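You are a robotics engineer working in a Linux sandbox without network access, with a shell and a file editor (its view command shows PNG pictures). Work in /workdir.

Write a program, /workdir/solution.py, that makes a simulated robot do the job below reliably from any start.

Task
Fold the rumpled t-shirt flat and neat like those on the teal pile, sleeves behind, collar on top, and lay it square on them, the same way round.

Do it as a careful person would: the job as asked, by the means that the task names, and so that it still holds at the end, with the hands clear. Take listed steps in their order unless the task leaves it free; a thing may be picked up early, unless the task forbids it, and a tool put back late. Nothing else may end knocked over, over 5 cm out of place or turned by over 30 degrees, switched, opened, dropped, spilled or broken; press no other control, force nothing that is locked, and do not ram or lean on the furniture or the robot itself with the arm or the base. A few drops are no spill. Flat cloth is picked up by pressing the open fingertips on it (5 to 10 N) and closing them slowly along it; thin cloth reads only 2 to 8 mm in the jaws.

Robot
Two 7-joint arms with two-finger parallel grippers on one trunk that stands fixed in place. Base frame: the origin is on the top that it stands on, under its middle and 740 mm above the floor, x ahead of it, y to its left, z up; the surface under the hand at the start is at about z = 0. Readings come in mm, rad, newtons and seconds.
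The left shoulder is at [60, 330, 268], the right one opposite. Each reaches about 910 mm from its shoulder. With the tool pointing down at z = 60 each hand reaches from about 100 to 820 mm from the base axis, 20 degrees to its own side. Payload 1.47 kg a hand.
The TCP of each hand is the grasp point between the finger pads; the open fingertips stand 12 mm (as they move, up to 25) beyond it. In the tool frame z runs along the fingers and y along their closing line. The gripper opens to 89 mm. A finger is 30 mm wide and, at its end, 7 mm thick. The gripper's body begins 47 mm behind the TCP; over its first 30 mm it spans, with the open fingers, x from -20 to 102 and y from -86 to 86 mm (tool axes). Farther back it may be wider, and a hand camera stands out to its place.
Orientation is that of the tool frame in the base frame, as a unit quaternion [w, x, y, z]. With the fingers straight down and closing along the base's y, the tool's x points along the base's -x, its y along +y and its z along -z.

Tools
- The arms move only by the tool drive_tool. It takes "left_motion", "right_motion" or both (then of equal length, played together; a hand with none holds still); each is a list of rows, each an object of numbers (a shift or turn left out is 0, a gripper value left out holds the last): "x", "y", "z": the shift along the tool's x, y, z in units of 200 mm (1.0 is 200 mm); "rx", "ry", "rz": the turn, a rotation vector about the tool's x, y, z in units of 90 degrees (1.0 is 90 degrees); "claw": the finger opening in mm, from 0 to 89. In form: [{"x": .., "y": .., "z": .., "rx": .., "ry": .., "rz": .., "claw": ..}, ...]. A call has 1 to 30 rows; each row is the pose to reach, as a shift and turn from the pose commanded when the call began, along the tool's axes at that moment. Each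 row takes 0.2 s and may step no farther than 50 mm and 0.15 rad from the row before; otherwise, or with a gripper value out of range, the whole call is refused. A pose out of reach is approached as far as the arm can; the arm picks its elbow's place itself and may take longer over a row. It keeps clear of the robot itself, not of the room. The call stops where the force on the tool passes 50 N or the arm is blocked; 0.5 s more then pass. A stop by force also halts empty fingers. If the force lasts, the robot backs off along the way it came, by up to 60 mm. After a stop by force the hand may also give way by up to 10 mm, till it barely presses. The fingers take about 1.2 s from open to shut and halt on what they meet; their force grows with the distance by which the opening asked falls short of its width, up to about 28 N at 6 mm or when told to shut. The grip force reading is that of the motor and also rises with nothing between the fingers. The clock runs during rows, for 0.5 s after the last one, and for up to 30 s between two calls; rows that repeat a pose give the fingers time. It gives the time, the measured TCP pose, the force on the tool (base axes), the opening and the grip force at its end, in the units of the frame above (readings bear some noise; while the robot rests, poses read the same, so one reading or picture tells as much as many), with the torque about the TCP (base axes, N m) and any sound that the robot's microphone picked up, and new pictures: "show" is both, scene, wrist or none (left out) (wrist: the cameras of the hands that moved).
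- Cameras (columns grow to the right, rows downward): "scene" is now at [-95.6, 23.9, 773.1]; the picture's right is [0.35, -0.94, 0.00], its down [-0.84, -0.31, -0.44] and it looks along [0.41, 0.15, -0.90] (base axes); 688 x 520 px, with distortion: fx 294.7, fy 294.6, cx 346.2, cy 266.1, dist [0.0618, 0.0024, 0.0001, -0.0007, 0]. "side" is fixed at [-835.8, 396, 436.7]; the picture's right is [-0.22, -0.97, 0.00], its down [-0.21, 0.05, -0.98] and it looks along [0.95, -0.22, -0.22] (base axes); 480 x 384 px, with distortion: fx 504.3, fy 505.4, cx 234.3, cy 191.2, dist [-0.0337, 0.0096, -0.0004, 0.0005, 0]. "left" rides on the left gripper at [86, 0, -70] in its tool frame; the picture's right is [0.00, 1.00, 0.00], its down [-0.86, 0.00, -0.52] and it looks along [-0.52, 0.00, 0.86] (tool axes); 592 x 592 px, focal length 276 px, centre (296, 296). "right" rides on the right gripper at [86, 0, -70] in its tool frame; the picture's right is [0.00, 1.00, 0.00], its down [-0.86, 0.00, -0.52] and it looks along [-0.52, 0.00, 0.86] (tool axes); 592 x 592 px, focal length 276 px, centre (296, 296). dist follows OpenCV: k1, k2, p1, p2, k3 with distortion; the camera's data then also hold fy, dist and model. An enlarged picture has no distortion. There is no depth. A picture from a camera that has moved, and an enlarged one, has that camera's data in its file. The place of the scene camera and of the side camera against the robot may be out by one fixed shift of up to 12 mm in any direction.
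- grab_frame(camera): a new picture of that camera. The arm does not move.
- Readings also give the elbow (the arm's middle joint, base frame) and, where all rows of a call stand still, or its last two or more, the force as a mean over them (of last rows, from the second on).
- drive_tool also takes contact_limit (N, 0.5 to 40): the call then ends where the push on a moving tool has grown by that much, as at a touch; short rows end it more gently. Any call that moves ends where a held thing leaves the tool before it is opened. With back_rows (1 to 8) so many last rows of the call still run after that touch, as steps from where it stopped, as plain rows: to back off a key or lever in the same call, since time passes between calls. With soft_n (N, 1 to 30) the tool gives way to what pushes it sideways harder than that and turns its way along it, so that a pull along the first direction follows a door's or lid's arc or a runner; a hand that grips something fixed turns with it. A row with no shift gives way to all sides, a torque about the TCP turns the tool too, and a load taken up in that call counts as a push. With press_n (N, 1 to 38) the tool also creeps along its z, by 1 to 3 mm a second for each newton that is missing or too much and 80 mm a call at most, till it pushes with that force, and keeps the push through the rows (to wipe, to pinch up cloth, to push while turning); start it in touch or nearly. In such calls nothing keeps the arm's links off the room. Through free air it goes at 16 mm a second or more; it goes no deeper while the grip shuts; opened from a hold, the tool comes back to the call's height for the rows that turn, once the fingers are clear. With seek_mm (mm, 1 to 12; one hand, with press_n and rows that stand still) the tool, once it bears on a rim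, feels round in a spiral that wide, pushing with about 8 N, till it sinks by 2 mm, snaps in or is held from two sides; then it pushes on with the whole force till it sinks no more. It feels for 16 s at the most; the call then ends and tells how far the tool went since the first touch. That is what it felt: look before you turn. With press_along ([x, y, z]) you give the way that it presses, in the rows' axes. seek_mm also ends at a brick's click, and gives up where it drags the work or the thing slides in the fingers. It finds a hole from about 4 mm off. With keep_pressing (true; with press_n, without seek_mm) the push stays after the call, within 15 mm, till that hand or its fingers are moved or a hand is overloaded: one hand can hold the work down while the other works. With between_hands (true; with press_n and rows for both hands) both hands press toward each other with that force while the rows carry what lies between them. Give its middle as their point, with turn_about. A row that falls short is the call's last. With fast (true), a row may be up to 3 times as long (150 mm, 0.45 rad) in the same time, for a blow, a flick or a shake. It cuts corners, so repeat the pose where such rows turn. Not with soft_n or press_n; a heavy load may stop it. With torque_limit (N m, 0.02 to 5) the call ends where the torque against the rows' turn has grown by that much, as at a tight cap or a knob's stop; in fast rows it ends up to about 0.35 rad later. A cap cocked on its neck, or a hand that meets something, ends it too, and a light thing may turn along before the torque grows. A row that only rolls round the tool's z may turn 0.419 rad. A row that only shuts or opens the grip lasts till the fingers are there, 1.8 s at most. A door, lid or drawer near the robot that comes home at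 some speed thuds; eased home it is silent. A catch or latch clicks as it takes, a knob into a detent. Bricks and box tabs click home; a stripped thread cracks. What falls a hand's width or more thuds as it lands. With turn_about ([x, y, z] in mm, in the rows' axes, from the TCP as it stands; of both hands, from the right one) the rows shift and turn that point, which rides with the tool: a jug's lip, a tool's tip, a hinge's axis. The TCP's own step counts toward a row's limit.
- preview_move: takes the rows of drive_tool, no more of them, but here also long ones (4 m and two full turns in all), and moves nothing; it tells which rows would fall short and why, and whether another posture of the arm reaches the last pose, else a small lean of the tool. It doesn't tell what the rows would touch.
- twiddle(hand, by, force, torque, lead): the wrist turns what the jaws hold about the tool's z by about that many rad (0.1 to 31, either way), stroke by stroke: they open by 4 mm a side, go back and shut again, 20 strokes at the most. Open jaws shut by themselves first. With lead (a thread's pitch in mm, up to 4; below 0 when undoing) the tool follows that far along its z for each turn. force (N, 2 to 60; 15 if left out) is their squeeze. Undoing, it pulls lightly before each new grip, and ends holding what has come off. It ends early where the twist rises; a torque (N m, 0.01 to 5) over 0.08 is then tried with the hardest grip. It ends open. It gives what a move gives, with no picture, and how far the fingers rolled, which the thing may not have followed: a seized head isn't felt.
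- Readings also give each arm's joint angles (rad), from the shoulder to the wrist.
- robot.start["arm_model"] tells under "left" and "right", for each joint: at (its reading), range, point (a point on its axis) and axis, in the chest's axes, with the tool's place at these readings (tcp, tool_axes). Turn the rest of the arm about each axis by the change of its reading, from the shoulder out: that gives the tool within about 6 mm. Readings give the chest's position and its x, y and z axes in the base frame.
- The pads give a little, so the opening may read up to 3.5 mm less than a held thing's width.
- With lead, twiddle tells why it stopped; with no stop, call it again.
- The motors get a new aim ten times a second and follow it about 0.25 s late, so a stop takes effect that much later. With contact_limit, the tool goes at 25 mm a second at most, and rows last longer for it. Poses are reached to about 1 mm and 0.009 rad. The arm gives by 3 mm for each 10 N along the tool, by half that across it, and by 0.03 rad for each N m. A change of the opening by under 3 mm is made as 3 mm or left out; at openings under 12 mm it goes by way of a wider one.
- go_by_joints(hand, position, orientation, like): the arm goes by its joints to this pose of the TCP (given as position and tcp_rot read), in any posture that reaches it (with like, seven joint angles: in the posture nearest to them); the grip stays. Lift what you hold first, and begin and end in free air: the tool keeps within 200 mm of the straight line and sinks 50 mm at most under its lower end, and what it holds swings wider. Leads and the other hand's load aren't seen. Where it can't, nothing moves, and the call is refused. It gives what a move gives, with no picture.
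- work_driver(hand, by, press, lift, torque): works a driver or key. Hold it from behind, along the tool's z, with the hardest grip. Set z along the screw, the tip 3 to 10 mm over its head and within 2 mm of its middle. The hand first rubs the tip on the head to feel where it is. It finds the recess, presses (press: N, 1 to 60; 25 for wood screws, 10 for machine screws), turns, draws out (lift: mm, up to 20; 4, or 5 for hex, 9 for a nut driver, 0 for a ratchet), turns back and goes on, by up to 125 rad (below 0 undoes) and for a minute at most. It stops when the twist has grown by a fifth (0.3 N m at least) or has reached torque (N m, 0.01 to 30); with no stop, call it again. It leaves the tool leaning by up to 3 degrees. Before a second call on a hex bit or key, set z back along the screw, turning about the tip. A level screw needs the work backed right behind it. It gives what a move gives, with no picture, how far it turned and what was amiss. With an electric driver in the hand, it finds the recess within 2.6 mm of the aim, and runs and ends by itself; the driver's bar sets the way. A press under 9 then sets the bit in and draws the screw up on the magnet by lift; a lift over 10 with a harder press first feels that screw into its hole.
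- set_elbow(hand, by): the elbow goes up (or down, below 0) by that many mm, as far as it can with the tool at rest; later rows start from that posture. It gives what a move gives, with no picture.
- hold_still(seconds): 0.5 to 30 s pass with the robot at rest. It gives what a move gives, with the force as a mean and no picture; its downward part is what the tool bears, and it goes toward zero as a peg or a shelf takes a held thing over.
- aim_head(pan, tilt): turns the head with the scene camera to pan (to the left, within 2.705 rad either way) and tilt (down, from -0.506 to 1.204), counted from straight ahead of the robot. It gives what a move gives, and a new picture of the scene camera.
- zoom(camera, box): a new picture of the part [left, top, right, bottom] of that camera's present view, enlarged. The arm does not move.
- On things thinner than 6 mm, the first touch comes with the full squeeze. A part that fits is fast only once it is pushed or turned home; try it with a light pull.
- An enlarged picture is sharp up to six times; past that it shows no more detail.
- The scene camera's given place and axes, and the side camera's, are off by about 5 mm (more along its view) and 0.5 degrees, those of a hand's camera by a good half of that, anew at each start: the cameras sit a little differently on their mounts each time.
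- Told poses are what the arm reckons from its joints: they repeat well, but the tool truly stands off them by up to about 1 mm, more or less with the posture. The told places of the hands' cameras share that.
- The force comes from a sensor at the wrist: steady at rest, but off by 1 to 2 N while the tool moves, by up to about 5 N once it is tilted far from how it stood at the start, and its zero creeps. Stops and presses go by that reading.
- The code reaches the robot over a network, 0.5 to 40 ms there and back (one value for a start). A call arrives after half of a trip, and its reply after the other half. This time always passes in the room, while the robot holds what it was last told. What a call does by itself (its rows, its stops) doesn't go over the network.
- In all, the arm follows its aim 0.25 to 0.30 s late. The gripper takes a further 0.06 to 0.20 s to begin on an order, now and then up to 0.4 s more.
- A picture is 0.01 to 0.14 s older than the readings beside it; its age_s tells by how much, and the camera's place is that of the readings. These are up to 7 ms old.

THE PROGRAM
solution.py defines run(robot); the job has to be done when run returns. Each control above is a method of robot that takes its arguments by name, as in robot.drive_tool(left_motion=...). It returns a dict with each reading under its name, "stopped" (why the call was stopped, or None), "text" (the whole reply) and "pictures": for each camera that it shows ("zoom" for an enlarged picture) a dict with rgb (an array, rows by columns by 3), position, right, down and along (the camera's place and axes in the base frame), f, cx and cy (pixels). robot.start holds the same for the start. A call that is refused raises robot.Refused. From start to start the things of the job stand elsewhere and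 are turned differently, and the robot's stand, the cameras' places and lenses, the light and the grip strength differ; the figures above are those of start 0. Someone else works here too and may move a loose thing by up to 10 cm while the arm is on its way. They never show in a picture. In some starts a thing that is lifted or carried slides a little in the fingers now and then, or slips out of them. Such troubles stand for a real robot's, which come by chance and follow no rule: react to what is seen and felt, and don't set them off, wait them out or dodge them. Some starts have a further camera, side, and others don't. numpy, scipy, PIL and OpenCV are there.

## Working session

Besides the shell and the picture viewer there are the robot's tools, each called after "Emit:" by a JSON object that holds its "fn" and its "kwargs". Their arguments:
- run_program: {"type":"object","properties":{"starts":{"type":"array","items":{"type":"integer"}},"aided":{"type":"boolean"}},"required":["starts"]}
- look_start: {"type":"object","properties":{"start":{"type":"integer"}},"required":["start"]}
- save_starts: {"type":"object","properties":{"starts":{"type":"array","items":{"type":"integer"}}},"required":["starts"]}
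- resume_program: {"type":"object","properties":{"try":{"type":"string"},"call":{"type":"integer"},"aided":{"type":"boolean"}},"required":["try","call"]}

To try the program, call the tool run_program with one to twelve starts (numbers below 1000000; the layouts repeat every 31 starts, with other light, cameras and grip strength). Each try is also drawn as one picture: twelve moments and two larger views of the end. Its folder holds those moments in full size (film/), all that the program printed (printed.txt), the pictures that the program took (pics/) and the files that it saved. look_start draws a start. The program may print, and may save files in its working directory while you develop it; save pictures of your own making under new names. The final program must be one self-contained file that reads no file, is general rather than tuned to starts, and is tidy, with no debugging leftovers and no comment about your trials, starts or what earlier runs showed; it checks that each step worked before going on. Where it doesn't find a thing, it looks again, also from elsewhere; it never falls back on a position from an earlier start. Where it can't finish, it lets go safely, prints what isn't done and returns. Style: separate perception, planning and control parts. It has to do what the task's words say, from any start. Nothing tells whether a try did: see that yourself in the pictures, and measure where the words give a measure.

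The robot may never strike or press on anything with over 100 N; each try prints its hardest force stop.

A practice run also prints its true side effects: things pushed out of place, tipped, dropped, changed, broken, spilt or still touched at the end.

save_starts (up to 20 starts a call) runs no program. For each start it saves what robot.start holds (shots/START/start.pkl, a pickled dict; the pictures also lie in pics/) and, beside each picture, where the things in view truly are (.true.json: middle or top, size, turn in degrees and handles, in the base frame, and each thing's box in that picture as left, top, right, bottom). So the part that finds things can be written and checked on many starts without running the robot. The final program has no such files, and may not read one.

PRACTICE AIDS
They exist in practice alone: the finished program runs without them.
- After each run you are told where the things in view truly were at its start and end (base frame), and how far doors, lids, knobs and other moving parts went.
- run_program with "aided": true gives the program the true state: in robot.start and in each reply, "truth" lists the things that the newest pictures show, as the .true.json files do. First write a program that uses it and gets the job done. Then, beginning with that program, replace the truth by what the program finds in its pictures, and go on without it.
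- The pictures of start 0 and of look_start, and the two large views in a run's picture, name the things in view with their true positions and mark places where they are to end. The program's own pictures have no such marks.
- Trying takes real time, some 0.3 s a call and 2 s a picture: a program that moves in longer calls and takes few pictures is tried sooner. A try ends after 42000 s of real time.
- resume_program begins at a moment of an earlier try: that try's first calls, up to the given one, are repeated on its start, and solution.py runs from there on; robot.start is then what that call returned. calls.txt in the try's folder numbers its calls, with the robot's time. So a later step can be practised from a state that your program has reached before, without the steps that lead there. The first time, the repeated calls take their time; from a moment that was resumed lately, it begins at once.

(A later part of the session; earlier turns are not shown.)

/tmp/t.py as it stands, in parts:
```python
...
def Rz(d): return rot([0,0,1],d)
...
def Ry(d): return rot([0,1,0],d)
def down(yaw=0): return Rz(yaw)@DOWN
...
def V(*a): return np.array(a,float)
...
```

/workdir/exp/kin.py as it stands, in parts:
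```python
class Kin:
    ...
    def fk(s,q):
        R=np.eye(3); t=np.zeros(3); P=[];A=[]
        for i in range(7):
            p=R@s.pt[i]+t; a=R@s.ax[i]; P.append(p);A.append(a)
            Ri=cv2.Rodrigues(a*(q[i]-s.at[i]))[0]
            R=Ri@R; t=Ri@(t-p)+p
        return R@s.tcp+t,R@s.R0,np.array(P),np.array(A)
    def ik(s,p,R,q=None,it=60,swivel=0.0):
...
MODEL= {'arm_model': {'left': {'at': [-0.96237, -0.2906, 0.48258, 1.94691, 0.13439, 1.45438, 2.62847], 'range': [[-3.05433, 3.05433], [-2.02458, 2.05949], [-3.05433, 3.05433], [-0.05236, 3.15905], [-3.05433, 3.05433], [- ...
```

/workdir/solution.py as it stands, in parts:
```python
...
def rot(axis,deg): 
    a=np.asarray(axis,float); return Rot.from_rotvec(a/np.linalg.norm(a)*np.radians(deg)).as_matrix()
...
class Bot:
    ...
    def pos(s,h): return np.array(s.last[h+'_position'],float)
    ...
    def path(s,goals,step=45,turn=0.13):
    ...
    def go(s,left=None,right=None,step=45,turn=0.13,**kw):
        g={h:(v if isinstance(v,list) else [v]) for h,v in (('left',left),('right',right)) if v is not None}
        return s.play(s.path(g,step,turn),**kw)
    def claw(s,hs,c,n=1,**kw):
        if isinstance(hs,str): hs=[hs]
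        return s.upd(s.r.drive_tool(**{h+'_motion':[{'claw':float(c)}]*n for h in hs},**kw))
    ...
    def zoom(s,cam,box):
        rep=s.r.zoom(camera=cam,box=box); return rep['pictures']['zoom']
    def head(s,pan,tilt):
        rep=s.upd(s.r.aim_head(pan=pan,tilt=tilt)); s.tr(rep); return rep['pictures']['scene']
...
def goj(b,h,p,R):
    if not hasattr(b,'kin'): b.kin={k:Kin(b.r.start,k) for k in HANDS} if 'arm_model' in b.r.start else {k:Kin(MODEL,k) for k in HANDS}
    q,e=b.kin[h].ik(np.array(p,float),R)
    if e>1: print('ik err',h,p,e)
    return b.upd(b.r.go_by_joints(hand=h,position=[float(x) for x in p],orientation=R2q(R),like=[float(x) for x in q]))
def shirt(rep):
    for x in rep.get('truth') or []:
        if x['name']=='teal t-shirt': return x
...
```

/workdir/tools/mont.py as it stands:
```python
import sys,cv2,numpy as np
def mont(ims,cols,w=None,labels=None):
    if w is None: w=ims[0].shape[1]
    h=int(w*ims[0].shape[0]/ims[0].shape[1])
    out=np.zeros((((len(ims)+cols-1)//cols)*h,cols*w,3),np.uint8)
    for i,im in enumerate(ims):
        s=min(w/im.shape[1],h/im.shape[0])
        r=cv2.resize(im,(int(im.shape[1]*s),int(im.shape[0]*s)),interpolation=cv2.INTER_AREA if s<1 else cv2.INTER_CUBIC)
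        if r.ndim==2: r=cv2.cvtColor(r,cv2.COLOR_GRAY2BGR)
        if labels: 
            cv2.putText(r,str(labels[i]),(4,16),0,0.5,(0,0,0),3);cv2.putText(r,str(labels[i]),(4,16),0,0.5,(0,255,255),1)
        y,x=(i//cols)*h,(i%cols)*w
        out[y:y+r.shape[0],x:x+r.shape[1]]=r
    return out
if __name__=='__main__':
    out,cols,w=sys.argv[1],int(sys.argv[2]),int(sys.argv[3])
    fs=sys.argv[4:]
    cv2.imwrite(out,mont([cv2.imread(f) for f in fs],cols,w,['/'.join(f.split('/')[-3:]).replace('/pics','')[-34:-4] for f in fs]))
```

View /workdir/view/a.png

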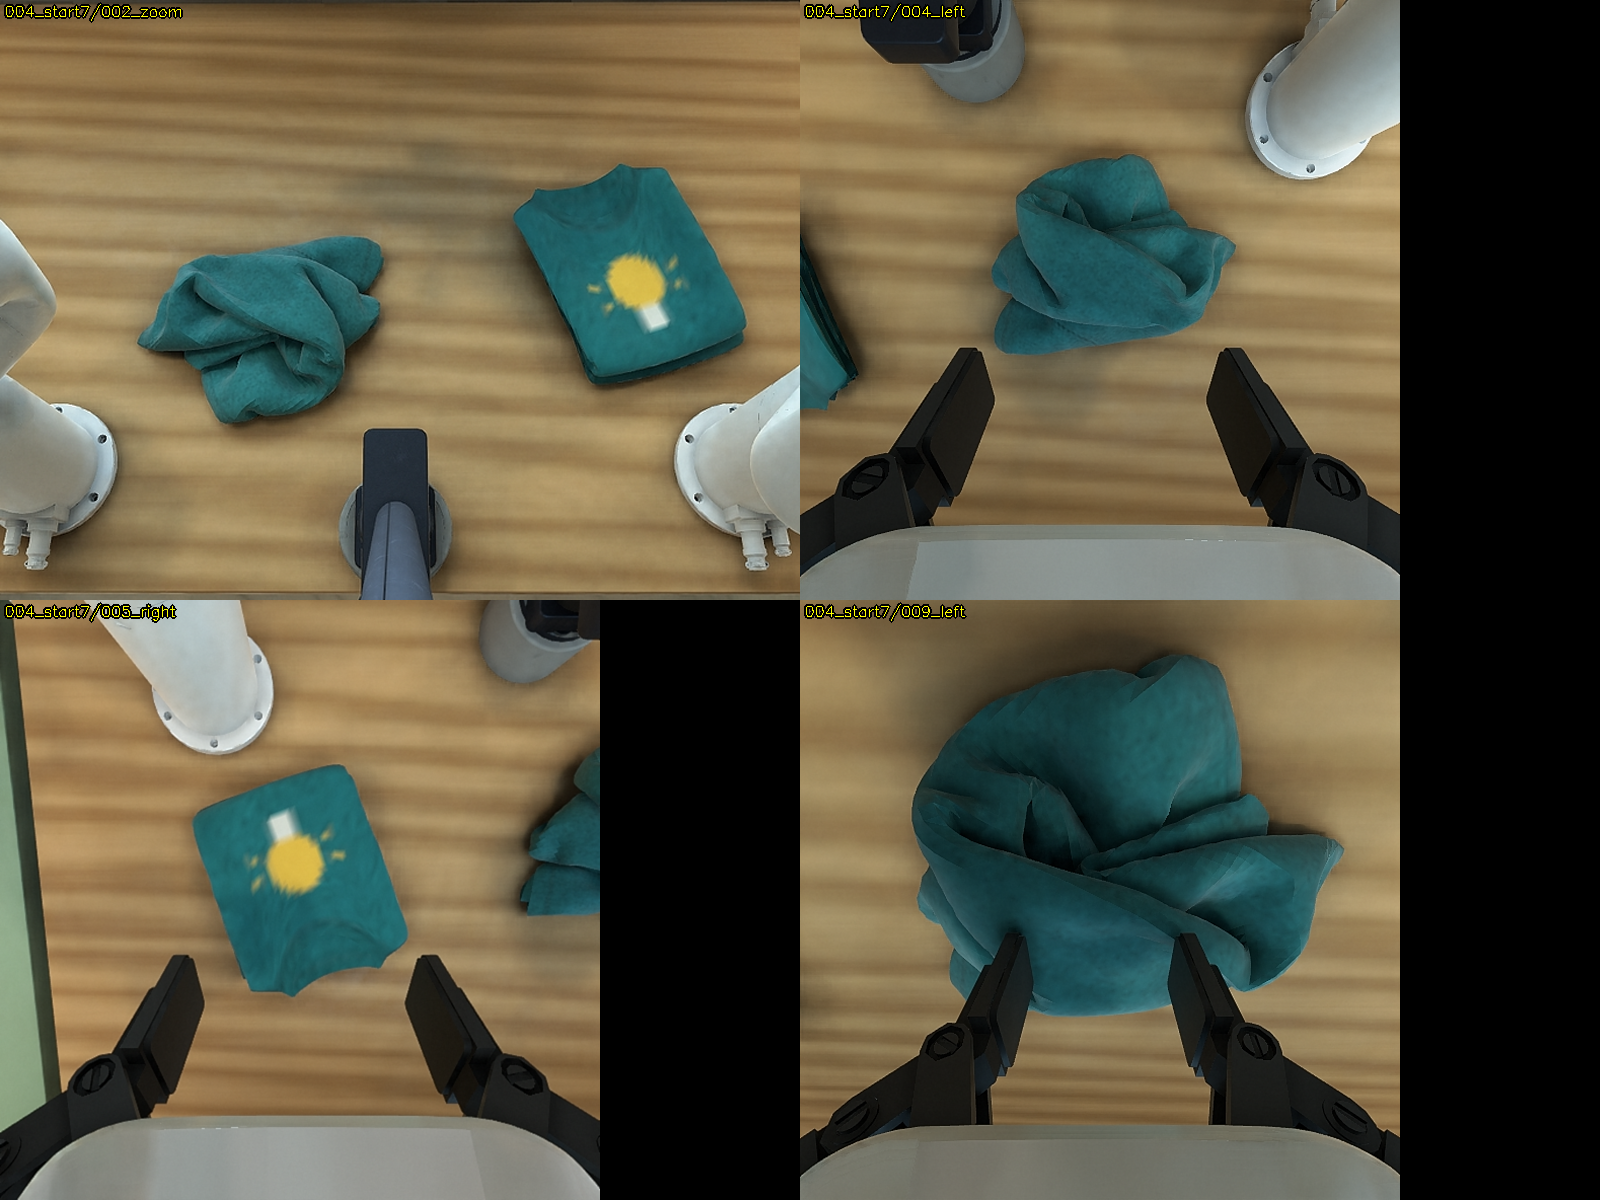

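```bash
cd /workdir; python3 tools/mont.py view/a.png 3 600 runs/005_start7/pics/{006_left,008_left,011_scene,012_side,014_scene,015_side}.png
```

```text
(no output)
```

View /workdir/view/a.png

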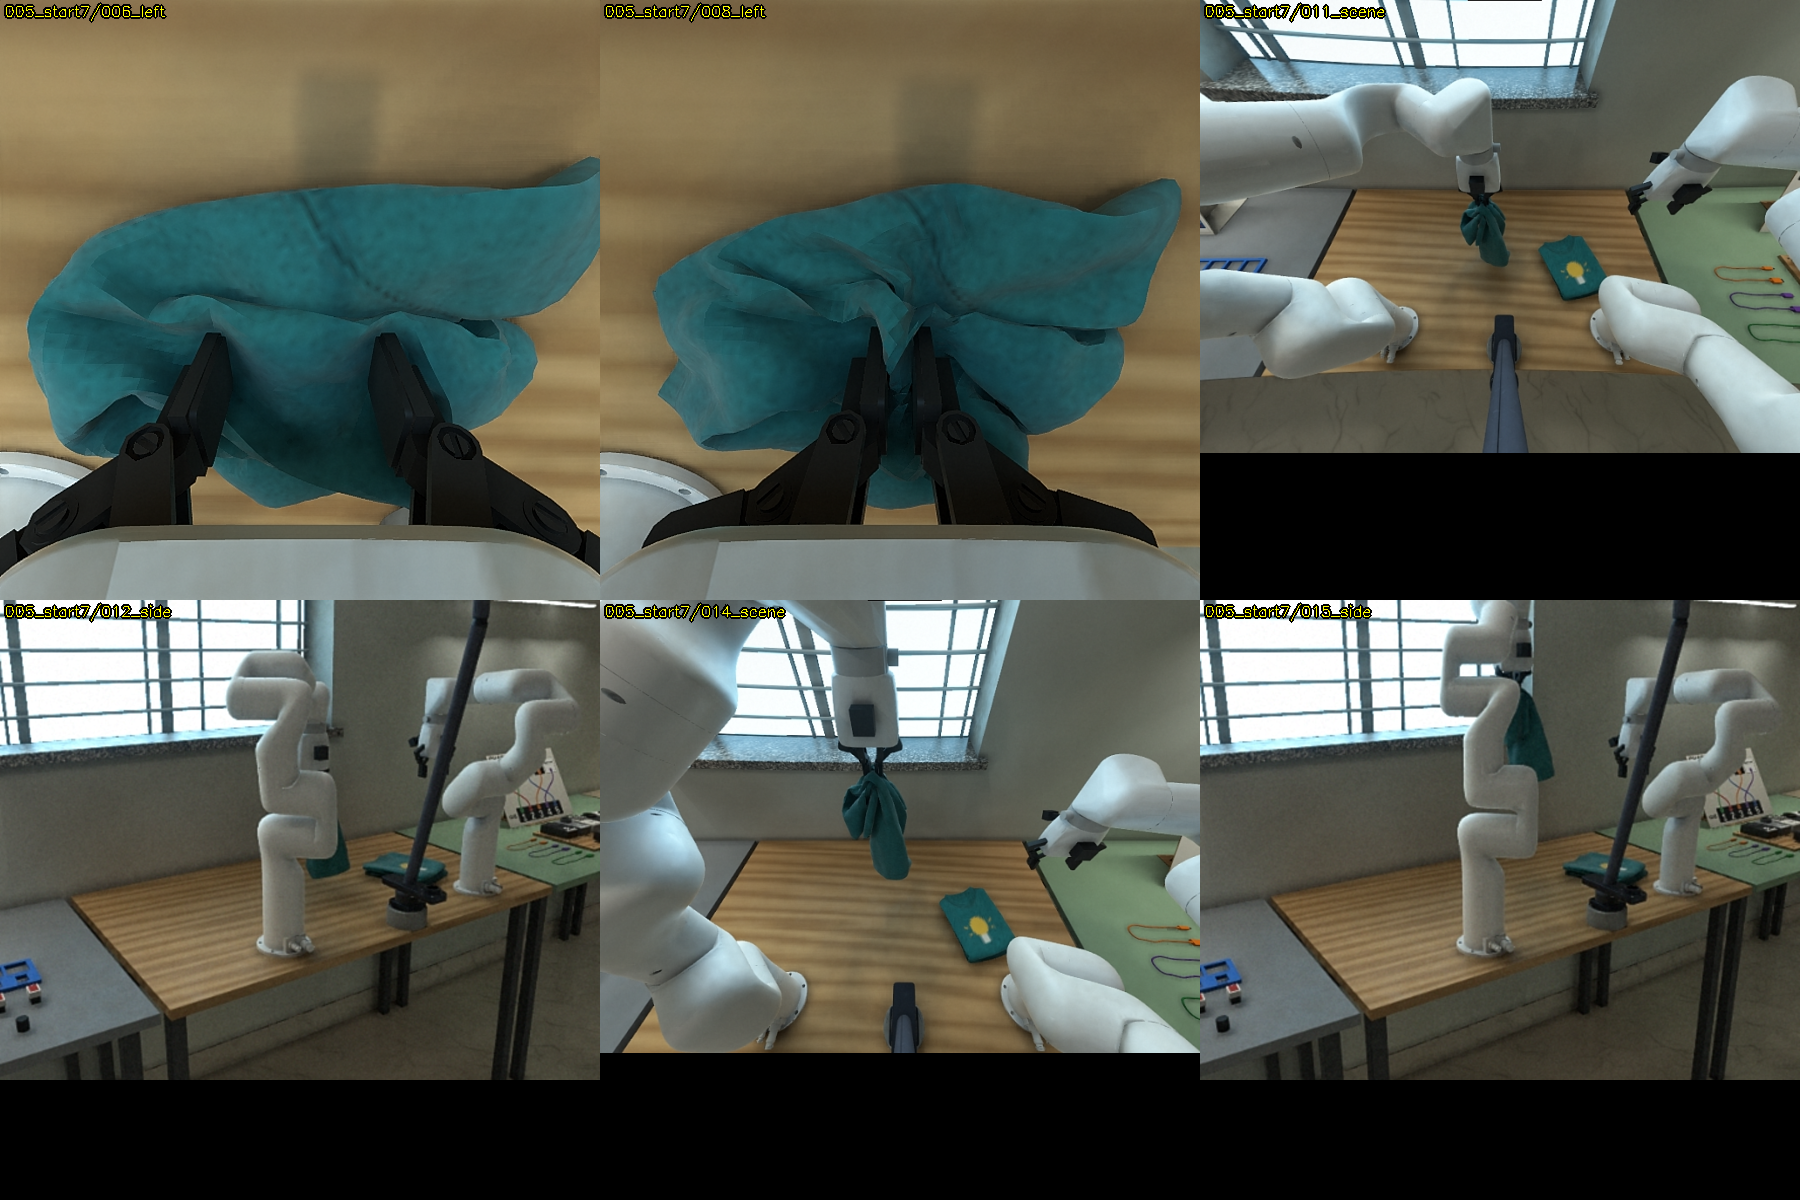

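Emit:
{"fn": "resume_program", "kwargs": {"try": "005_start7", "call": 16, "aided": true}}

```text
start 7: the program ran to its end; ended at 21 s after 3 calls; force stops 0; side effects: ts tee is still touched; picture: runs/006_start7/film.png
truly, at the start (base frame, mm): teal t-shirt middle [213.0, 123.0, 26.0], its own corners (two of the hem, then the upper outer ends) [[230.0, 115.0, 1.0], [203.0, 176.0, 1.0], [185.0, 214.0, 5.0], [271.0, 43.0, 1.0]], the middle of its top edge [226.0, 237.0, 1.0], 24% lying open; folded teal t-shirt middle [268.0, -238.0, 31.0], turned -71.0 degrees; folded teal t-shirt middle [271.0, -243.0, 10.0], turned -74.0 degrees
truly, at the end (base frame, mm): teal t-shirt middle [312.0, 55.0, 464.0], its own corners (two of the hem, then the upper outer ends) [[317.0, 34.0, 300.0], [306.0, 71.0, 307.0], [273.0, 82.0, 438.0], [368.0, 31.0, 418.0]], the middle of its top edge [323.0, 115.0, 430.0], 13% lying open; folded teal t-shirt middle [268.0, -238.0, 31.0], turned -71.0 degrees; folded teal t-shirt middle [271.0, -243.0, 10.0], turned -74.0 degrees
/workdir/runs/006_start7 2 ['stopped', 'text', 't', 'left_position', 'left_tcp_rot', 'left_contact_force', 'left_torque', 'left_opening', 'left_finger_force', 'left_joint angles', 'left_elbow', 'right_position', 'right_tcp_rot', 'right_contact_force', 'right_torque', 'right_opening', 'right_finger_force', 'right_joint angles', 'right_elbow', 'chest position', 'chest axes', 'head pan, tilt', 'taken', 'truth', 'pictures', 'arm_model']
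[start] t=17.5 real=0
   left [330.2, 59.3, 559.9] F [0.0, -0.1, -0.7] open 9.2 ff 26.4 q [0.745, 0.014, 0.04, 1.0, 0.002, 2.128, 0.785] elb [100.0, 289.9, 560.0]
   right [300.1, -380.4, 300.1] F [-0.3, 0.4, 0.2] open 88.8 ff 0.1 q [-0.201, -0.826, -0.003, 2.499, -0.002, 1.466, -0.204] elb [-116.1, -293.9, 504.8]
[r] t=21.1 real=86
   left [330.1, 59.4, 559.9] F [0.0, -0.1, -0.6] open 9.2 ff 26.5 q [0.745, 0.014, 0.04, 1.0, 0.002, 2.128, 0.785] elb [100.0, 289.9, 560.0]
   right [330.1, -259.5, 330.4] F [-0.8, -0.1, 0.5] open 88.8 ff 0.1 q [-0.405, -0.258, -0.253, 2.574, 1.056, 1.988, 0.73] elb [31.1, -331.9, 563.9]
   truth {'centre': [312.0, 55.0, 464.0], 'corners': [[391.0, 62.0, 498.0], [278.0, 122.0, 471.0], [226.0, -2.0, 339.0], [362.0, -7.0, 432.0]], 'top_z': 565.0, 'own_corners': [[317.0, 34.0, 300.0], [306.0, 71.0, 307.0], [273.0, 82.0, 438.0], [368.0, 31.0, 418.0]], 'lies_open': 0.13, 'neck': [323.0, 115.0, 430.0]}
   truth {'centre': [312.0, 55.0, 464.0], 'corners': [[391.0, 62.0, 498.0], [278.0, 122.0, 471.0], [226.0, -2.0, 339.0], [362.0, -7.0, 432.0]], 'top_z': 565.0, 'own_corners': [[317.0, 34.0, 300.0], [306.0, 71.0, 307.0], [273.0, 82.0, 438.0], [368.0, 31.0, 418.0]], 'lies_open': 0.13, 'neck': [323.0, 115.0, 430.0]}
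```

```bash
cd /workdir; cat exp/lib0.py exp/kin.py > /tmp/t.py; cat >> /tmp/t.py <<'E'
np.set_printoptions(precision=2,suppress=True,linewidth=160)
k=Kin(MODEL,'right')
def aim(az,pitch,roll):
    # tool z along azimuth az, pitched down by pitch; roll 0 = camera above/outward
    return Rz(az)@Ry(-(90-pitch))@down(180)@Rz(roll)
print(aim(0,0,0), aim(0,90,0))
for p in [(330,0,150),(330,80,150),(380,50,150),(380,50,300),(330,0,300),(380,50,720),(330,-50,720),(380,0,800)]:
  for az in (50,90):
    for pitch in (0,20,45):
        out=[]
        for roll in (0,170):
            q,e=k.ik(V(*p),aim(az,pitch,0),q=[.8,0,0,2,0,1.4,0] if az==50 else [.3,0,0,2,1,1.4,0],it=200)
            P=k.fk(q)[2]
        print(p,az,pitch,q,round(e,1),'elb',P[3].round(),'wr',P[4].round())
E
python3 /tmp/t.py
```

```text
[[ 0. -0.  1.]
 [-0. -1.  0.]
 [ 1. -0. -0.]] [[ 1. -0.  0.]
 [-0. -1.  0.]
 [ 0.  0. -1.]]
(330, 0, 150) 50 0 [ 0.9   0.91 -0.    2.79  0.03 -1.63  0.02] 281.0 elb [ 224. -123.  406.] wr [ 152. -215.   75.]
(330, 0, 150) 50 20 [ 0.9   0.42 -0.    2.94  0.03 -1.44  0.01] 0.0 elb [ 164. -199.  514.] wr [ 165. -198.  163.]
(330, 0, 150) 50 45 [ 0.91 -0.15  0.    2.94  0.07 -0.43 -0.03] 0.0 elb [  65. -324.  566.] wr [ 181. -173.  271.]
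(330, 0, 150) 90 0 [ 0.32  0.23  0.    2.69  1.88  1.5  -2.93] 0.0 elb [ 171. -294.  542.] wr [ 314. -247.  224.]
(330, 0, 150) 90 20 [ 0.48 -0.06 -0.    2.72  1.83  1.04 -2.64] 0.0 elb [  91. -314.  564.] wr [ 294. -209.  297.]
(330, 0, 150) 90 45 [ 0.73 -0.19 -0.    2.65  1.41  0.56 -2.06] 0.0 elb [  56. -334.  566.] wr [ 263. -149.  350.]
(330, 80, 150) 50 0 [ 1.09  0.84 -0.    2.56  0.23 -1.63  0.06] 107.4 elb [ 177. -105.  424.] wr [ 172. -116.   73.]
(330, 80, 150) 50 20 [ 1.11  0.45 -0.    2.74  0.23 -1.27  0.01] 0.0 elb [ 138. -173.  509.] wr [ 165. -118.  163.]
(330, 80, 150) 50 45 [ 1.16  0.05  0.    2.69  0.52 -0.41 -0.28] 0.0 elb [  87. -268.  558.] wr [169. -80. 273.]
(330, 80, 150) 90 0 [ 0.57  0.29  0.    2.58  2.13  1.43 -2.91] 0.0 elb [ 173. -257.  533.] wr [ 313. -167.  224.]
(330, 80, 150) 90 20 [ 0.71  0.07  0.    2.56  2.04  0.93 -2.65] 0.0 elb [ 115. -283.  557.] wr [ 294. -129.  297.]
(330, 80, 150) 90 45 [ 0.91 -0.01 -0.    2.46  1.52  0.45 -2.02] 0.0 elb [  90. -291.  562.] wr [261. -71. 348.]
(380, 50, 150) 50 0 [ 0.87  0.84  0.    2.55 -0.   -1.63 -0.  ] 105.1 elb [ 224. -136.  424.] wr [ 218. -143.   73.]
(380, 50, 150) 50 20 [ 0.87  0.45 -0.    2.73 -0.   -1.26 -0.  ] 0.0 elb [ 174. -196.  508.] wr [ 214. -148.  163.]
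(380, 50, 150) 50 45 [ 0.87  0.05 -0.    2.7  -0.01 -0.4   0.  ] 0.0 elb [ 103. -279.  558.] wr [ 234. -125.  271.]
(380, 50, 150) 90 0 [ 0.42  0.35  0.    2.49  1.97  1.45 -2.86] 0.0 elb [ 196. -269.  526.] wr [ 359. -197.  223.]
(380, 50, 150) 90 20 [ 0.55  0.13  0.    2.49  1.87  1.   -2.6 ] 0.0 elb [ 136. -284.  552.] wr [ 341. -160.  296.]
(380, 50, 150) 90 45 [ 0.74  0.03 -0.    2.41  1.4   0.56 -2.02] 0.0 elb [ 104. -290.  560.] wr [ 312. -101.  348.]
(380, 50, 300) 50 0 [ 0.87  0.2  -0.    2.75 -0.   -1.38  0.  ] 0.0 elb [ 130. -247.  545.] wr [ 221. -139.  224.]
(380, 50, 300) 50 20 [ 0.87 -0.19  0.    2.79 -0.01 -0.68  0.  ] 0.0 elb [  57. -334.  566.] wr [ 214. -148.  313.]
(380, 50, 300) 50 45 [ 0.87 -0.36  0.    2.56  0.01  0.15 -0.01] 0.0 elb [  26. -371.  561.] wr [ 233. -125.  421.]
(380, 50, 300) 90 0 [ 0.45 -0.11  0.    2.53  1.92  1.28 -2.47] 0.0 elb [  77. -322.  565.] wr [ 333. -197.  360.]
(380, 50, 300) 90 20 [ 0.56 -0.24 -0.    2.45  1.61  0.92 -2.12] 0.0 elb [  44. -340.  565.] wr [ 315. -168.  422.]
(380, 50, 300) 90 45 [ 0.69 -0.25 -0.    2.32  0.93  0.75 -1.49] 0.0 elb [  43. -344.  565.] wr [ 304. -129.  470.]
(330, 0, 300) 50 0 [ 0.9   0.06  0.    2.99  0.03 -1.48 -0.  ] 0.0 elb [ 103. -275.  557.] wr [ 171. -189.  224.]
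(330, 0, 300) 50 20 [ 0.93 -0.48  0.    3.02  0.09 -0.63 -0.05] 0.0 elb [   7. -401.  552.] wr [ 161. -195.  313.]
(330, 0, 300) 50 45 [ 0.88 -0.65  0.    2.77 -0.03  0.24  0.04] 0.0 elb [ -25. -434.  534.] wr [ 186. -177.  421.]
(330, 0, 300) 90 0 [ 0.36 -0.35  0.    2.76  1.84  1.33 -2.44] 0.0 elb [  13. -348.  562.] wr [ 281. -247.  358.]
(330, 0, 300) 90 20 [ 0.5  -0.5  -0.    2.68  1.54  0.97 -2.08] 0.0 elb [ -22. -375.  551.] wr [ 264. -219.  419.]
(330, 0, 300) 90 45 [ 0.66 -0.51  0.    2.53  0.9   0.8  -1.46] 0.0 elb [ -16. -389.  550.] wr [ 254. -180.  469.]
(380, 50, 720) 50 0 [ 0.87 -0.48 -0.    2.01  0.01  0.04 -0.01] 0.0 elb [   3. -398.  552.] wr [ 221. -139.  644.]
(380, 50, 720) 50 20 [ 0.87 -0.4   0.    1.67  0.    0.65 -0.  ] 0.0 elb [  18. -380.  558.] wr [ 214. -147.  733.]
(380, 50, 720) 50 45 [ 0.87  0.02 -0.    0.85  0.    1.49 -0.  ] 0.0 elb [  97. -286.  560.] wr [ 233. -125.  841.]
(380, 50, 720) 90 0 [ 0.5  -0.32 -0.    1.7   1.47  1.08 -1.36] 0.0 elb [  23. -350.  563.] wr [ 306. -197.  704.]
(380, 50, 720) 90 20 [ 0.48 -0.17 -0.    1.36  1.05  1.29 -1.02] 0.0 elb [  61. -330.  566.] wr [ 315. -196.  767.]
(380, 50, 720) 90 45 [ 0.53  0.32 -0.    0.4   0.68  1.87 -0.64] 19.7 elb [ 183. -258.  530.] wr [ 328. -173.  838.]
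(330, -50, 720) 50 0 [ 0.82 -0.83 -0.    2.21  0.27  0.2  -0.26] 0.0 elb [ -63. -462.  505.] wr [ 156. -227.  646.]
(330, -50, 720) 50 20 [ 0.76 -0.71 -0.    1.86  0.16  0.77 -0.15] 0.0 elb [ -50. -434.  525.] wr [ 156. -240.  734.]
(330, -50, 720) 50 45 [ 0.75 -0.35 -0.    1.22  0.09  1.49 -0.09] 0.0 elb [  22. -365.  561.] wr [ 178. -220.  841.]
(330, -50, 720) 90 0 [ 0.17 -0.57 -0.    1.9   1.53  1.41 -1.32] 0.0 elb [ -53. -349.  543.] wr [ 256. -297.  701.]
(330, -50, 720) 90 20 [ 0.18 -0.42 -0.    1.56  1.18  1.57 -1.1 ] 0.0 elb [ -11. -343.  557.] wr [ 262. -294.  772.]
(330, -50, 720) 90 45 [ 0.31 -0.07 -0.    0.87  0.8   1.91 -0.82] 0.0 elb [  91. -320.  564.] wr [ 275. -261.  858.]
(380, 0, 800) 50 0 [ 0.8  -0.49 -0.    1.76  0.24  0.31 -0.23] 0.0 elb [  -4. -396.  551.] wr [ 208. -178.  726.]
(380, 0, 800) 50 20 [ 0.76 -0.32 -0.    1.32  0.14  0.93 -0.12] 0.0 elb [  28. -360.  563.] wr [ 207. -192.  813.]
(380, 0, 800) 50 45 [ 0.76  0.02 -0.    0.67  0.08  1.67 -0.08] 51.4 elb [ 102. -290.  560.] wr [ 217. -182.  874.]
(380, 0, 800) 90 0 [ 0.32 -0.25 -0.    1.42  1.44  1.28 -1.15] 0.0 elb [  39. -337.  565.] wr [ 311. -247.  769.]
(380, 0, 800) 90 20 [ 0.3   0.02 -0.    0.86  1.12  1.57 -0.83] 0.0 elb [ 117. -313.  560.] wr [ 324. -249.  836.]
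(380, 0, 800) 90 45 [ 0.37  0.23  0.01  0.4   0.74  2.   -0.69] 100.0 elb [ 171. -286.  541.] wr [ 301. -235.  863.]
```

```bash
cd /workdir; mkdir -p cmd; cat > exp/harness.py <<'E'
# development harness: executes numbered step files as they appear
def run(robot):
    import os, select, traceback, glob, sys, time
    name=os.path.basename(os.getcwd()); start=int(name.split('start')[1].split('_')[0])
    G={'robot':robot,'START':start,'__name__':'dev'}
    done=set(); idle=0
    log=open('log.txt','a',buffering=1)
    def pr(*a,**k): print(*a,**k,file=log)
    G['print']=pr
    while True:
        fs=[f for f in sorted(glob.glob('/workdir/cmd/*.py')) if f not in done]
        if not fs:
            open('state','w').write('idle')
            lim=float(open('/workdir/cmd/IDLE').read())
            if idle>lim: break
            select.select([],[],[],3.0); idle+=3; continue
        f=fs[0]; done.add(f); idle=0
        open('state','w').write('busy '+f)
        try: exec(compile(open(f).read(),f,'exec'),G)
        except SystemExit: break
        except BaseException: pr(traceback.format_exc())
    open('state','w').write('ended')
E
cat > exp/prim.py <<'E'
SG={'left':1,'right':-1}; OTHER={'left':'right','right':'left'}
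def inward(h,pitch,az=0):
    s=SG[h]; return Rz(az)@rot([1,0,0],-s*(90-pitch))@down(-90*s)
def T(b,cam='scene'):
    rep=b.r.grab_frame(camera=cam); b.last.update({k:v for k,v in rep.items() if k!='stopped'}); t=shirt(rep)
    if t is None: print('no truth'); return b.T
    print('   T',t['own_corners'],'neck',t['neck'],'open',t['lies_open'],'top',t['top_z'])
    b.T=t; return t
def snap(b,tag,cams=('scene',)):
    for c in cams:
        if c=='zoom': p=b.zoom('scene',[150,110,540,400])
        else: p=b.r.grab_frame(camera=c)['pictures'][c]
        b.n=getattr(b,'n',0)+1
        import pickle; pickle.dump((p,{k:v for k,v in b.last.items() if k not in('pictures','text')}),open(f'{b.n:03d}_{tag}_{c}.pkl','wb'))
        cv2.imwrite(f'{b.n:03d}_{tag}_{c}.png',p['rgb'][...,::-1])
def note(b,tag):
    l=b.last
    print(f"[{tag}] t={l['t']} real={time.time()-b.t0:.0f} L{l['left_position']} o{l['left_opening']} F{l['left_contact_force']} R{l['right_position']} o{l['right_opening']} F{l['right_contact_force']}")
_upd=Bot.upd
def upd2(s,rep):
    for line in rep.get('text','').split('\n'):
        if 'reach' in line or 'sound' in line or 'slid' in line or 'left the' in line: print('   !',line)
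    return _upd(s,rep)
Bot.upd=upd2
def catch(b,h,p,pitch=25):
    R=inward(h,pitch); z=R[:,2]
    b.go(**{h:(p-z*70,R,80)}); snap(b,'precatch',(h,))
    b.go(**{h:[(p+z*5,R,80)]})
    b.claw(h,0); note(b,'caught'); snap(b,'caught',(h,))
def swap(b,new,X=330,Z=700):
    old=OTHER[new]; s=SG[new]; pn,po=b.pos(new),b.pos(old)
    d=np.linalg.norm(pn-po); mid=(pn[2]+po[2])/2+40; w=min(0.4*d,200)
    b.go(**{new:(V(X,s*w,mid),inward(new,45)),old:(V(X,-s*w,mid),inward(old,45))},step=50)
    note(b,'level'); 
E
cat > cmd/001.py <<'E'
for f in ('lib0','kin','prim'): exec(open(f'/workdir/exp/{f}.py').read(),globals())
b=Bot(robot); b.T=shirt(robot.start)
c=V(*b.T['centre'])
A='left' if c[1]>0 else 'right'; B=OTHER[A]; s=SG[A]
goj(b,B,V(330,-s*300,300),inward(B,25))
goj(b,A,V(c[0]+20,c[1],160),down(180) if abs(c[1])>170 else inward(A,90))
b.head(0,0.8); note(b,'ready')
off={0:(20,0),1:(40,50),2:(-10,-50),3:(50,-40)}[(START//31)%4]
b.go(**{A:(V(c[0]+off[0],c[1]+off[1],45),None,45)})
b.claw(A,0); note(b,'shut')
b.go(**{A:[(V(c[0]+20,c[1],200),None),(V(330,0,520),inward(A,60))]},step=50); note(b,'lift')
hold=A
for k in range(2):
    h=OTHER[hold]; s=SG[h]
    t=T(b); snap(b,'hang',('scene',h,hold))
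    C=np.array(t['own_corners']); i=int(np.argmin(C[:,2])); print('lowest',i,C[i])
    catch(b,h,C[i]+V(0,0,12))
    T(b)
    swap(b,h); 
    if k==0:
        T(b); snap(b,'level')
        b.claw(hold,80); note(b,'released')
        b.go(**{h:(V(330,s*30,700),inward(h,45)),hold:(V(330,-s*260,160),inward(hold,25))},step=50); note(b,'hung')
        hold=h
t=T(b); snap(b,'level',('scene','left','right'))
b.go(left=(V(380,250,480),inward('left',70)),right=(V(380,-250,480),inward('right',70))); note(b,'spread')
t=T(b); snap(b,'spread',('scene','left','right','side'))
E
echo 150 > cmd/IDLE; cp exp/harness.py solution.py
```

```text
(no output)
```

Emit:
{"fn": "run_program", "kwargs": {"starts": [11,42,73,104,13,44,75,106,2,33,7,1], "aided": true}}

```text
start 11: the program ran to its end; ended at 35 s after 42 calls; force stops 0; side effects: ts tee is still touched; picture: runs/007_start11/film.png
truly, at the start (base frame, mm): teal t-shirt middle [319.0, 130.0, 26.0], its own corners (two of the hem, then the upper outer ends) [[302.0, 140.0, 1.0], [326.0, 77.0, 1.0], [341.0, 38.0, 5.0], [266.0, 214.0, 1.0]], the middle of its top edge [300.0, 17.0, 1.0], 24% lying open; folded teal t-shirt middle [195.0, 499.0, 31.0], turned 84.0 degrees; folded teal t-shirt middle [197.0, 512.0, 10.0], turned 82.0 degrees
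truly, at the end (base frame, mm): teal t-shirt middle [375.0, -202.0, 300.0], its own corners (two of the hem, then the upper outer ends) [[380.0, -250.0, 461.0], [379.0, -244.0, 444.0], [308.0, -177.0, 212.0], [315.0, -165.0, 166.0]], the middle of its top edge [364.0, -175.0, 105.0], 11% lying open

start 42: the program ran to its end; ended at 38 s after 42 calls; force stops 0; side effects: ts tee is still touched; picture: runs/007_start42/film.png
truly, at the start (base frame, mm): teal t-shirt middle [319.0, 130.0, 26.0], its own corners (two of the hem, then the upper outer ends) [[302.0, 140.0, 1.0], [326.0, 77.0, 1.0], [341.0, 38.0, 5.0], [266.0, 214.0, 1.0]], the middle of its top edge [300.0, 17.0, 1.0], 24% lying open; folded teal t-shirt middle [195.0, 499.0, 31.0], turned 84.0 degrees; folded teal t-shirt middle [197.0, 512.0, 10.0], turned 82.0 degrees
truly, at the end (base frame, mm): teal t-shirt middle [386.0, 1.0, 406.0], its own corners (two of the hem, then the upper outer ends) [[380.0, 248.0, 463.0], [373.0, 43.0, 286.0], [380.0, -247.0, 461.0], [404.0, 111.0, 224.0]], the middle of its top edge [387.0, -130.0, 319.0], 16% lying open

start 73: the program ran to its end; ended at 40 s after 42 calls; force stops 0; side effects: ts tee is still touched; picture: runs/007_start73/film.png
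truly, at the start (base frame, mm): teal t-shirt middle [319.0, 130.0, 26.0], its own corners (two of the hem, then the upper outer ends) [[302.0, 140.0, 1.0], [326.0, 77.0, 1.0], [341.0, 38.0, 5.0], [266.0, 214.0, 1.0]], the middle of its top edge [300.0, 17.0, 1.0], 24% lying open; folded teal t-shirt middle [195.0, 499.0, 31.0], turned 84.0 degrees; folded teal t-shirt middle [197.0, 512.0, 10.0], turned 82.0 degrees
truly, at the end (base frame, mm): teal t-shirt middle [388.0, -267.0, 292.0], its own corners (two of the hem, then the upper outer ends) [[379.0, -251.0, 461.0], [382.0, -260.0, 486.0], [384.0, -266.0, 178.0], [298.0, -337.0, 185.0]], the middle of its top edge [417.0, -337.0, 97.0], 14% lying open

start 104: the program ran to its end; ended at 44 s after 42 calls; force stops 2, the hardest at 50 N; side effects: ts tee is still touched; picture: runs/007_start104/film.png
truly, at the start (base frame, mm): teal t-shirt middle [319.0, 130.0, 26.0], its own corners (two of the hem, then the upper outer ends) [[302.0, 140.0, 1.0], [326.0, 77.0, 1.0], [341.0, 38.0, 5.0], [266.0, 214.0, 1.0]], the middle of its top edge [300.0, 17.0, 1.0], 24% lying open; folded teal t-shirt middle [195.0, 499.0, 31.0], turned 84.0 degrees; folded teal t-shirt middle [197.0, 512.0, 10.0], turned 82.0 degrees
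truly, at the end (base frame, mm): teal t-shirt middle [378.0, 330.0, 275.0], its own corners (two of the hem, then the upper outer ends) [[385.0, 229.0, 494.0], [371.0, 242.0, 451.0], [425.0, 466.0, 208.0], [356.0, 401.0, 197.0]], the middle of its top edge [360.0, 403.0, 81.0], 17% lying open

start 13: the program ran to its end; ended at 41 s after 42 calls; force stops 0; side effects: ts tee is still touched; picture: runs/007_start13/film.png
truly, at the start (base frame, mm): teal t-shirt middle [269.0, 97.0, 26.0], its own corners (two of the hem, then the upper outer ends) [[250.0, 98.0, 1.0], [300.0, 54.0, 1.0], [332.0, 26.0, 5.0], [184.0, 147.0, 1.0]], the middle of its top edge [304.0, -12.0, 1.0], 24% lying open; folded teal t-shirt middle [264.0, 410.0, 31.0], turned 108.0 degrees; folded teal t-shirt middle [262.0, 414.0, 10.0], turned 105.0 degrees
truly, at the end (base frame, mm): teal t-shirt middle [377.0, -199.0, 303.0], its own corners (two of the hem, then the upper outer ends) [[380.0, -254.0, 466.0], [383.0, -266.0, 473.0], [351.0, -284.0, 206.0], [405.0, -285.0, 166.0]], the middle of its top edge [364.0, -112.0, 106.0], 11% lying open

start 44: the program ran to its end; ended at 43 s after 42 calls; force stops 0; side effects: ts tee is still touched; picture: runs/007_start44/film.png
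truly, at the start (base frame, mm): teal t-shirt middle [269.0, 97.0, 26.0], its own corners (two of the hem, then the upper outer ends) [[250.0, 98.0, 1.0], [300.0, 54.0, 1.0], [332.0, 26.0, 5.0], [184.0, 147.0, 1.0]], the middle of its top edge [304.0, -12.0, 1.0], 24% lying open; folded teal t-shirt middle [264.0, 409.0, 31.0], turned 108.0 degrees; folded teal t-shirt middle [262.0, 414.0, 10.0], turned 105.0 degrees
truly, at the end (base frame, mm): teal t-shirt middle [383.0, 4.0, 414.0], its own corners (two of the hem, then the upper outer ends) [[381.0, 238.0, 464.0], [376.0, 46.0, 308.0], [380.0, -259.0, 475.0], [405.0, 126.0, 241.0]], the middle of its top edge [383.0, -118.0, 320.0], 16% lying open

start 75: the program ran to its end; ended at 42 s after 42 calls; force stops 0; side effects: ts tee is still touched; picture: runs/007_start75/film.png
truly, at the start (base frame, mm): teal t-shirt middle [269.0, 97.0, 26.0], its own corners (two of the hem, then the upper outer ends) [[250.0, 98.0, 1.0], [300.0, 54.0, 1.0], [332.0, 26.0, 5.0], [184.0, 147.0, 1.0]], the middle of its top edge [304.0, -12.0, 1.0], 24% lying open; folded teal t-shirt middle [264.0, 410.0, 31.0], turned 108.0 degrees; folded teal t-shirt middle [262.0, 414.0, 10.0], turned 105.0 degrees
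truly, at the end (base frame, mm): teal t-shirt middle [380.0, 216.0, 347.0], its own corners (two of the hem, then the upper outer ends) [[392.0, 186.0, 138.0], [393.0, 149.0, 157.0], [305.0, 203.0, 324.0], [326.0, 233.0, 303.0]], the middle of its top edge [353.0, 298.0, 438.0], 11% lying open

start 106: the program ran to its end; ended at 45 s after 42 calls; force stops 0; side effects: ts tee is still touched; picture: runs/007_start106/film.png
truly, at the start (base frame, mm): teal t-shirt middle [269.0, 97.0, 26.0], its own corners (two of the hem, then the upper outer ends) [[250.0, 98.0, 1.0], [300.0, 54.0, 1.0], [332.0, 26.0, 5.0], [184.0, 147.0, 1.0]], the middle of its top edge [304.0, -12.0, 1.0], 24% lying open; folded teal t-shirt middle [264.0, 410.0, 31.0], turned 108.0 degrees; folded teal t-shirt middle [262.0, 414.0, 10.0], turned 105.0 degrees
truly, at the end (base frame, mm): teal t-shirt middle [370.0, -225.0, 308.0], its own corners (two of the hem, then the upper outer ends) [[378.0, -251.0, 462.0], [381.0, -260.0, 474.0], [351.0, -206.0, 201.0], [270.0, -243.0, 183.0]], the middle of its top edge [398.0, -195.0, 99.0], 10% lying open

start 2: the program ran to its end; ended at 46 s after 42 calls; force stops 0; side effects: ts tee is still touched; picture: runs/007_start2/film.png
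truly, at the start (base frame, mm): teal t-shirt middle [298.0, 14.0, 26.0], its own corners (two of the hem, then the upper outer ends) [[284.0, 27.0, 1.0], [293.0, -39.0, 1.0], [299.0, -81.0, 5.0], [266.0, 107.0, 1.0]], the middle of its top edge [253.0, -92.0, 1.0], 24% lying open; folded teal t-shirt middle [318.0, 348.0, 31.0], turned 90.0 degrees; folded teal t-shirt middle [319.0, 357.0, 10.0], turned 88.0 degrees
truly, at the end (base frame, mm): teal t-shirt middle [369.0, -206.0, 365.0], its own corners (two of the hem, then the upper outer ends) [[383.0, -263.0, 475.0], [379.0, -261.0, 479.0], [307.0, -106.0, 196.0], [378.0, -244.0, 488.0]], the middle of its top edge [316.0, -183.0, 273.0], 11% lying open

start 33: the program ran to its end; ended at 43 s after 42 calls; force stops 0; side effects: ts tee is still touched; picture: runs/007_start33/film.png
truly, at the start (base frame, mm): teal t-shirt middle [298.0, 14.0, 26.0], its own corners (two of the hem, then the upper outer ends) [[284.0, 27.0, 1.0], [293.0, -40.0, 1.0], [299.0, -81.0, 5.0], [266.0, 107.0, 1.0]], the middle of its top edge [253.0, -92.0, 1.0], 24% lying open; folded teal t-shirt middle [318.0, 348.0, 31.0], turned 90.0 degrees; folded teal t-shirt middle [320.0, 357.0, 10.0], turned 88.0 degrees
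truly, at the end (base frame, mm): teal t-shirt middle [385.0, -293.0, 313.0], its own corners (two of the hem, then the upper outer ends) [[272.0, -364.0, 139.0], [374.0, -472.0, 238.0], [368.0, -268.0, 412.0], [357.0, -277.0, 407.0]], the middle of its top edge [368.0, -323.0, 375.0], 23% lying open

start 7: the program ran to its end; ended at 41 s after 42 calls; force stops 0; side effects: ts tee is still touched; picture: runs/007_start7/film.png
truly, at the start (base frame, mm): teal t-shirt middle [213.0, 123.0, 26.0], its own corners (two of the hem, then the upper outer ends) [[230.0, 115.0, 1.0], [203.0, 176.0, 1.0], [185.0, 214.0, 5.0], [271.0, 43.0, 1.0]], the middle of its top edge [226.0, 237.0, 1.0], 24% lying open; folded teal t-shirt middle [268.0, -238.0, 31.0], turned -71.0 degrees; folded teal t-shirt middle [271.0, -243.0, 10.0], turned -74.0 degrees
truly, at the end (base frame, mm): teal t-shirt middle [383.0, 189.0, 388.0], its own corners (two of the hem, then the upper outer ends) [[430.0, 57.0, 243.0], [423.0, 65.0, 207.0], [406.0, 265.0, 389.0], [397.0, 261.0, 431.0]], the middle of its top edge [380.0, 275.0, 380.0], 17% lying open

start 1: the program ran to its end; ended at 49 s after 42 calls; force stops 0; side effects: ts tee is still touched; picture: runs/007_start1/film.png
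truly, at the start (base frame, mm): teal t-shirt middle [169.0, -30.0, 26.0], its own corners (two of the hem, then the upper outer ends) [[183.0, -43.0, 1.0], [172.0, 23.0, 1.0], [165.0, 64.0, 5.0], [204.0, -122.0, 1.0]], the middle of its top edge [210.0, 77.0, 1.0], 24% lying open; folded teal t-shirt middle [290.0, -231.0, 31.0], turned -88.0 degrees; folded teal t-shirt middle [289.0, -239.0, 10.0], turned -91.0 degrees
truly, at the end (base frame, mm): teal t-shirt middle [380.0, -8.0, 351.0], its own corners (two of the hem, then the upper outer ends) [[323.0, -17.0, 331.0], [385.0, 230.0, 455.0], [381.0, 110.0, 151.0], [380.0, -230.0, 458.0]], the middle of its top edge [381.0, -126.0, 250.0], 25% lying open
```

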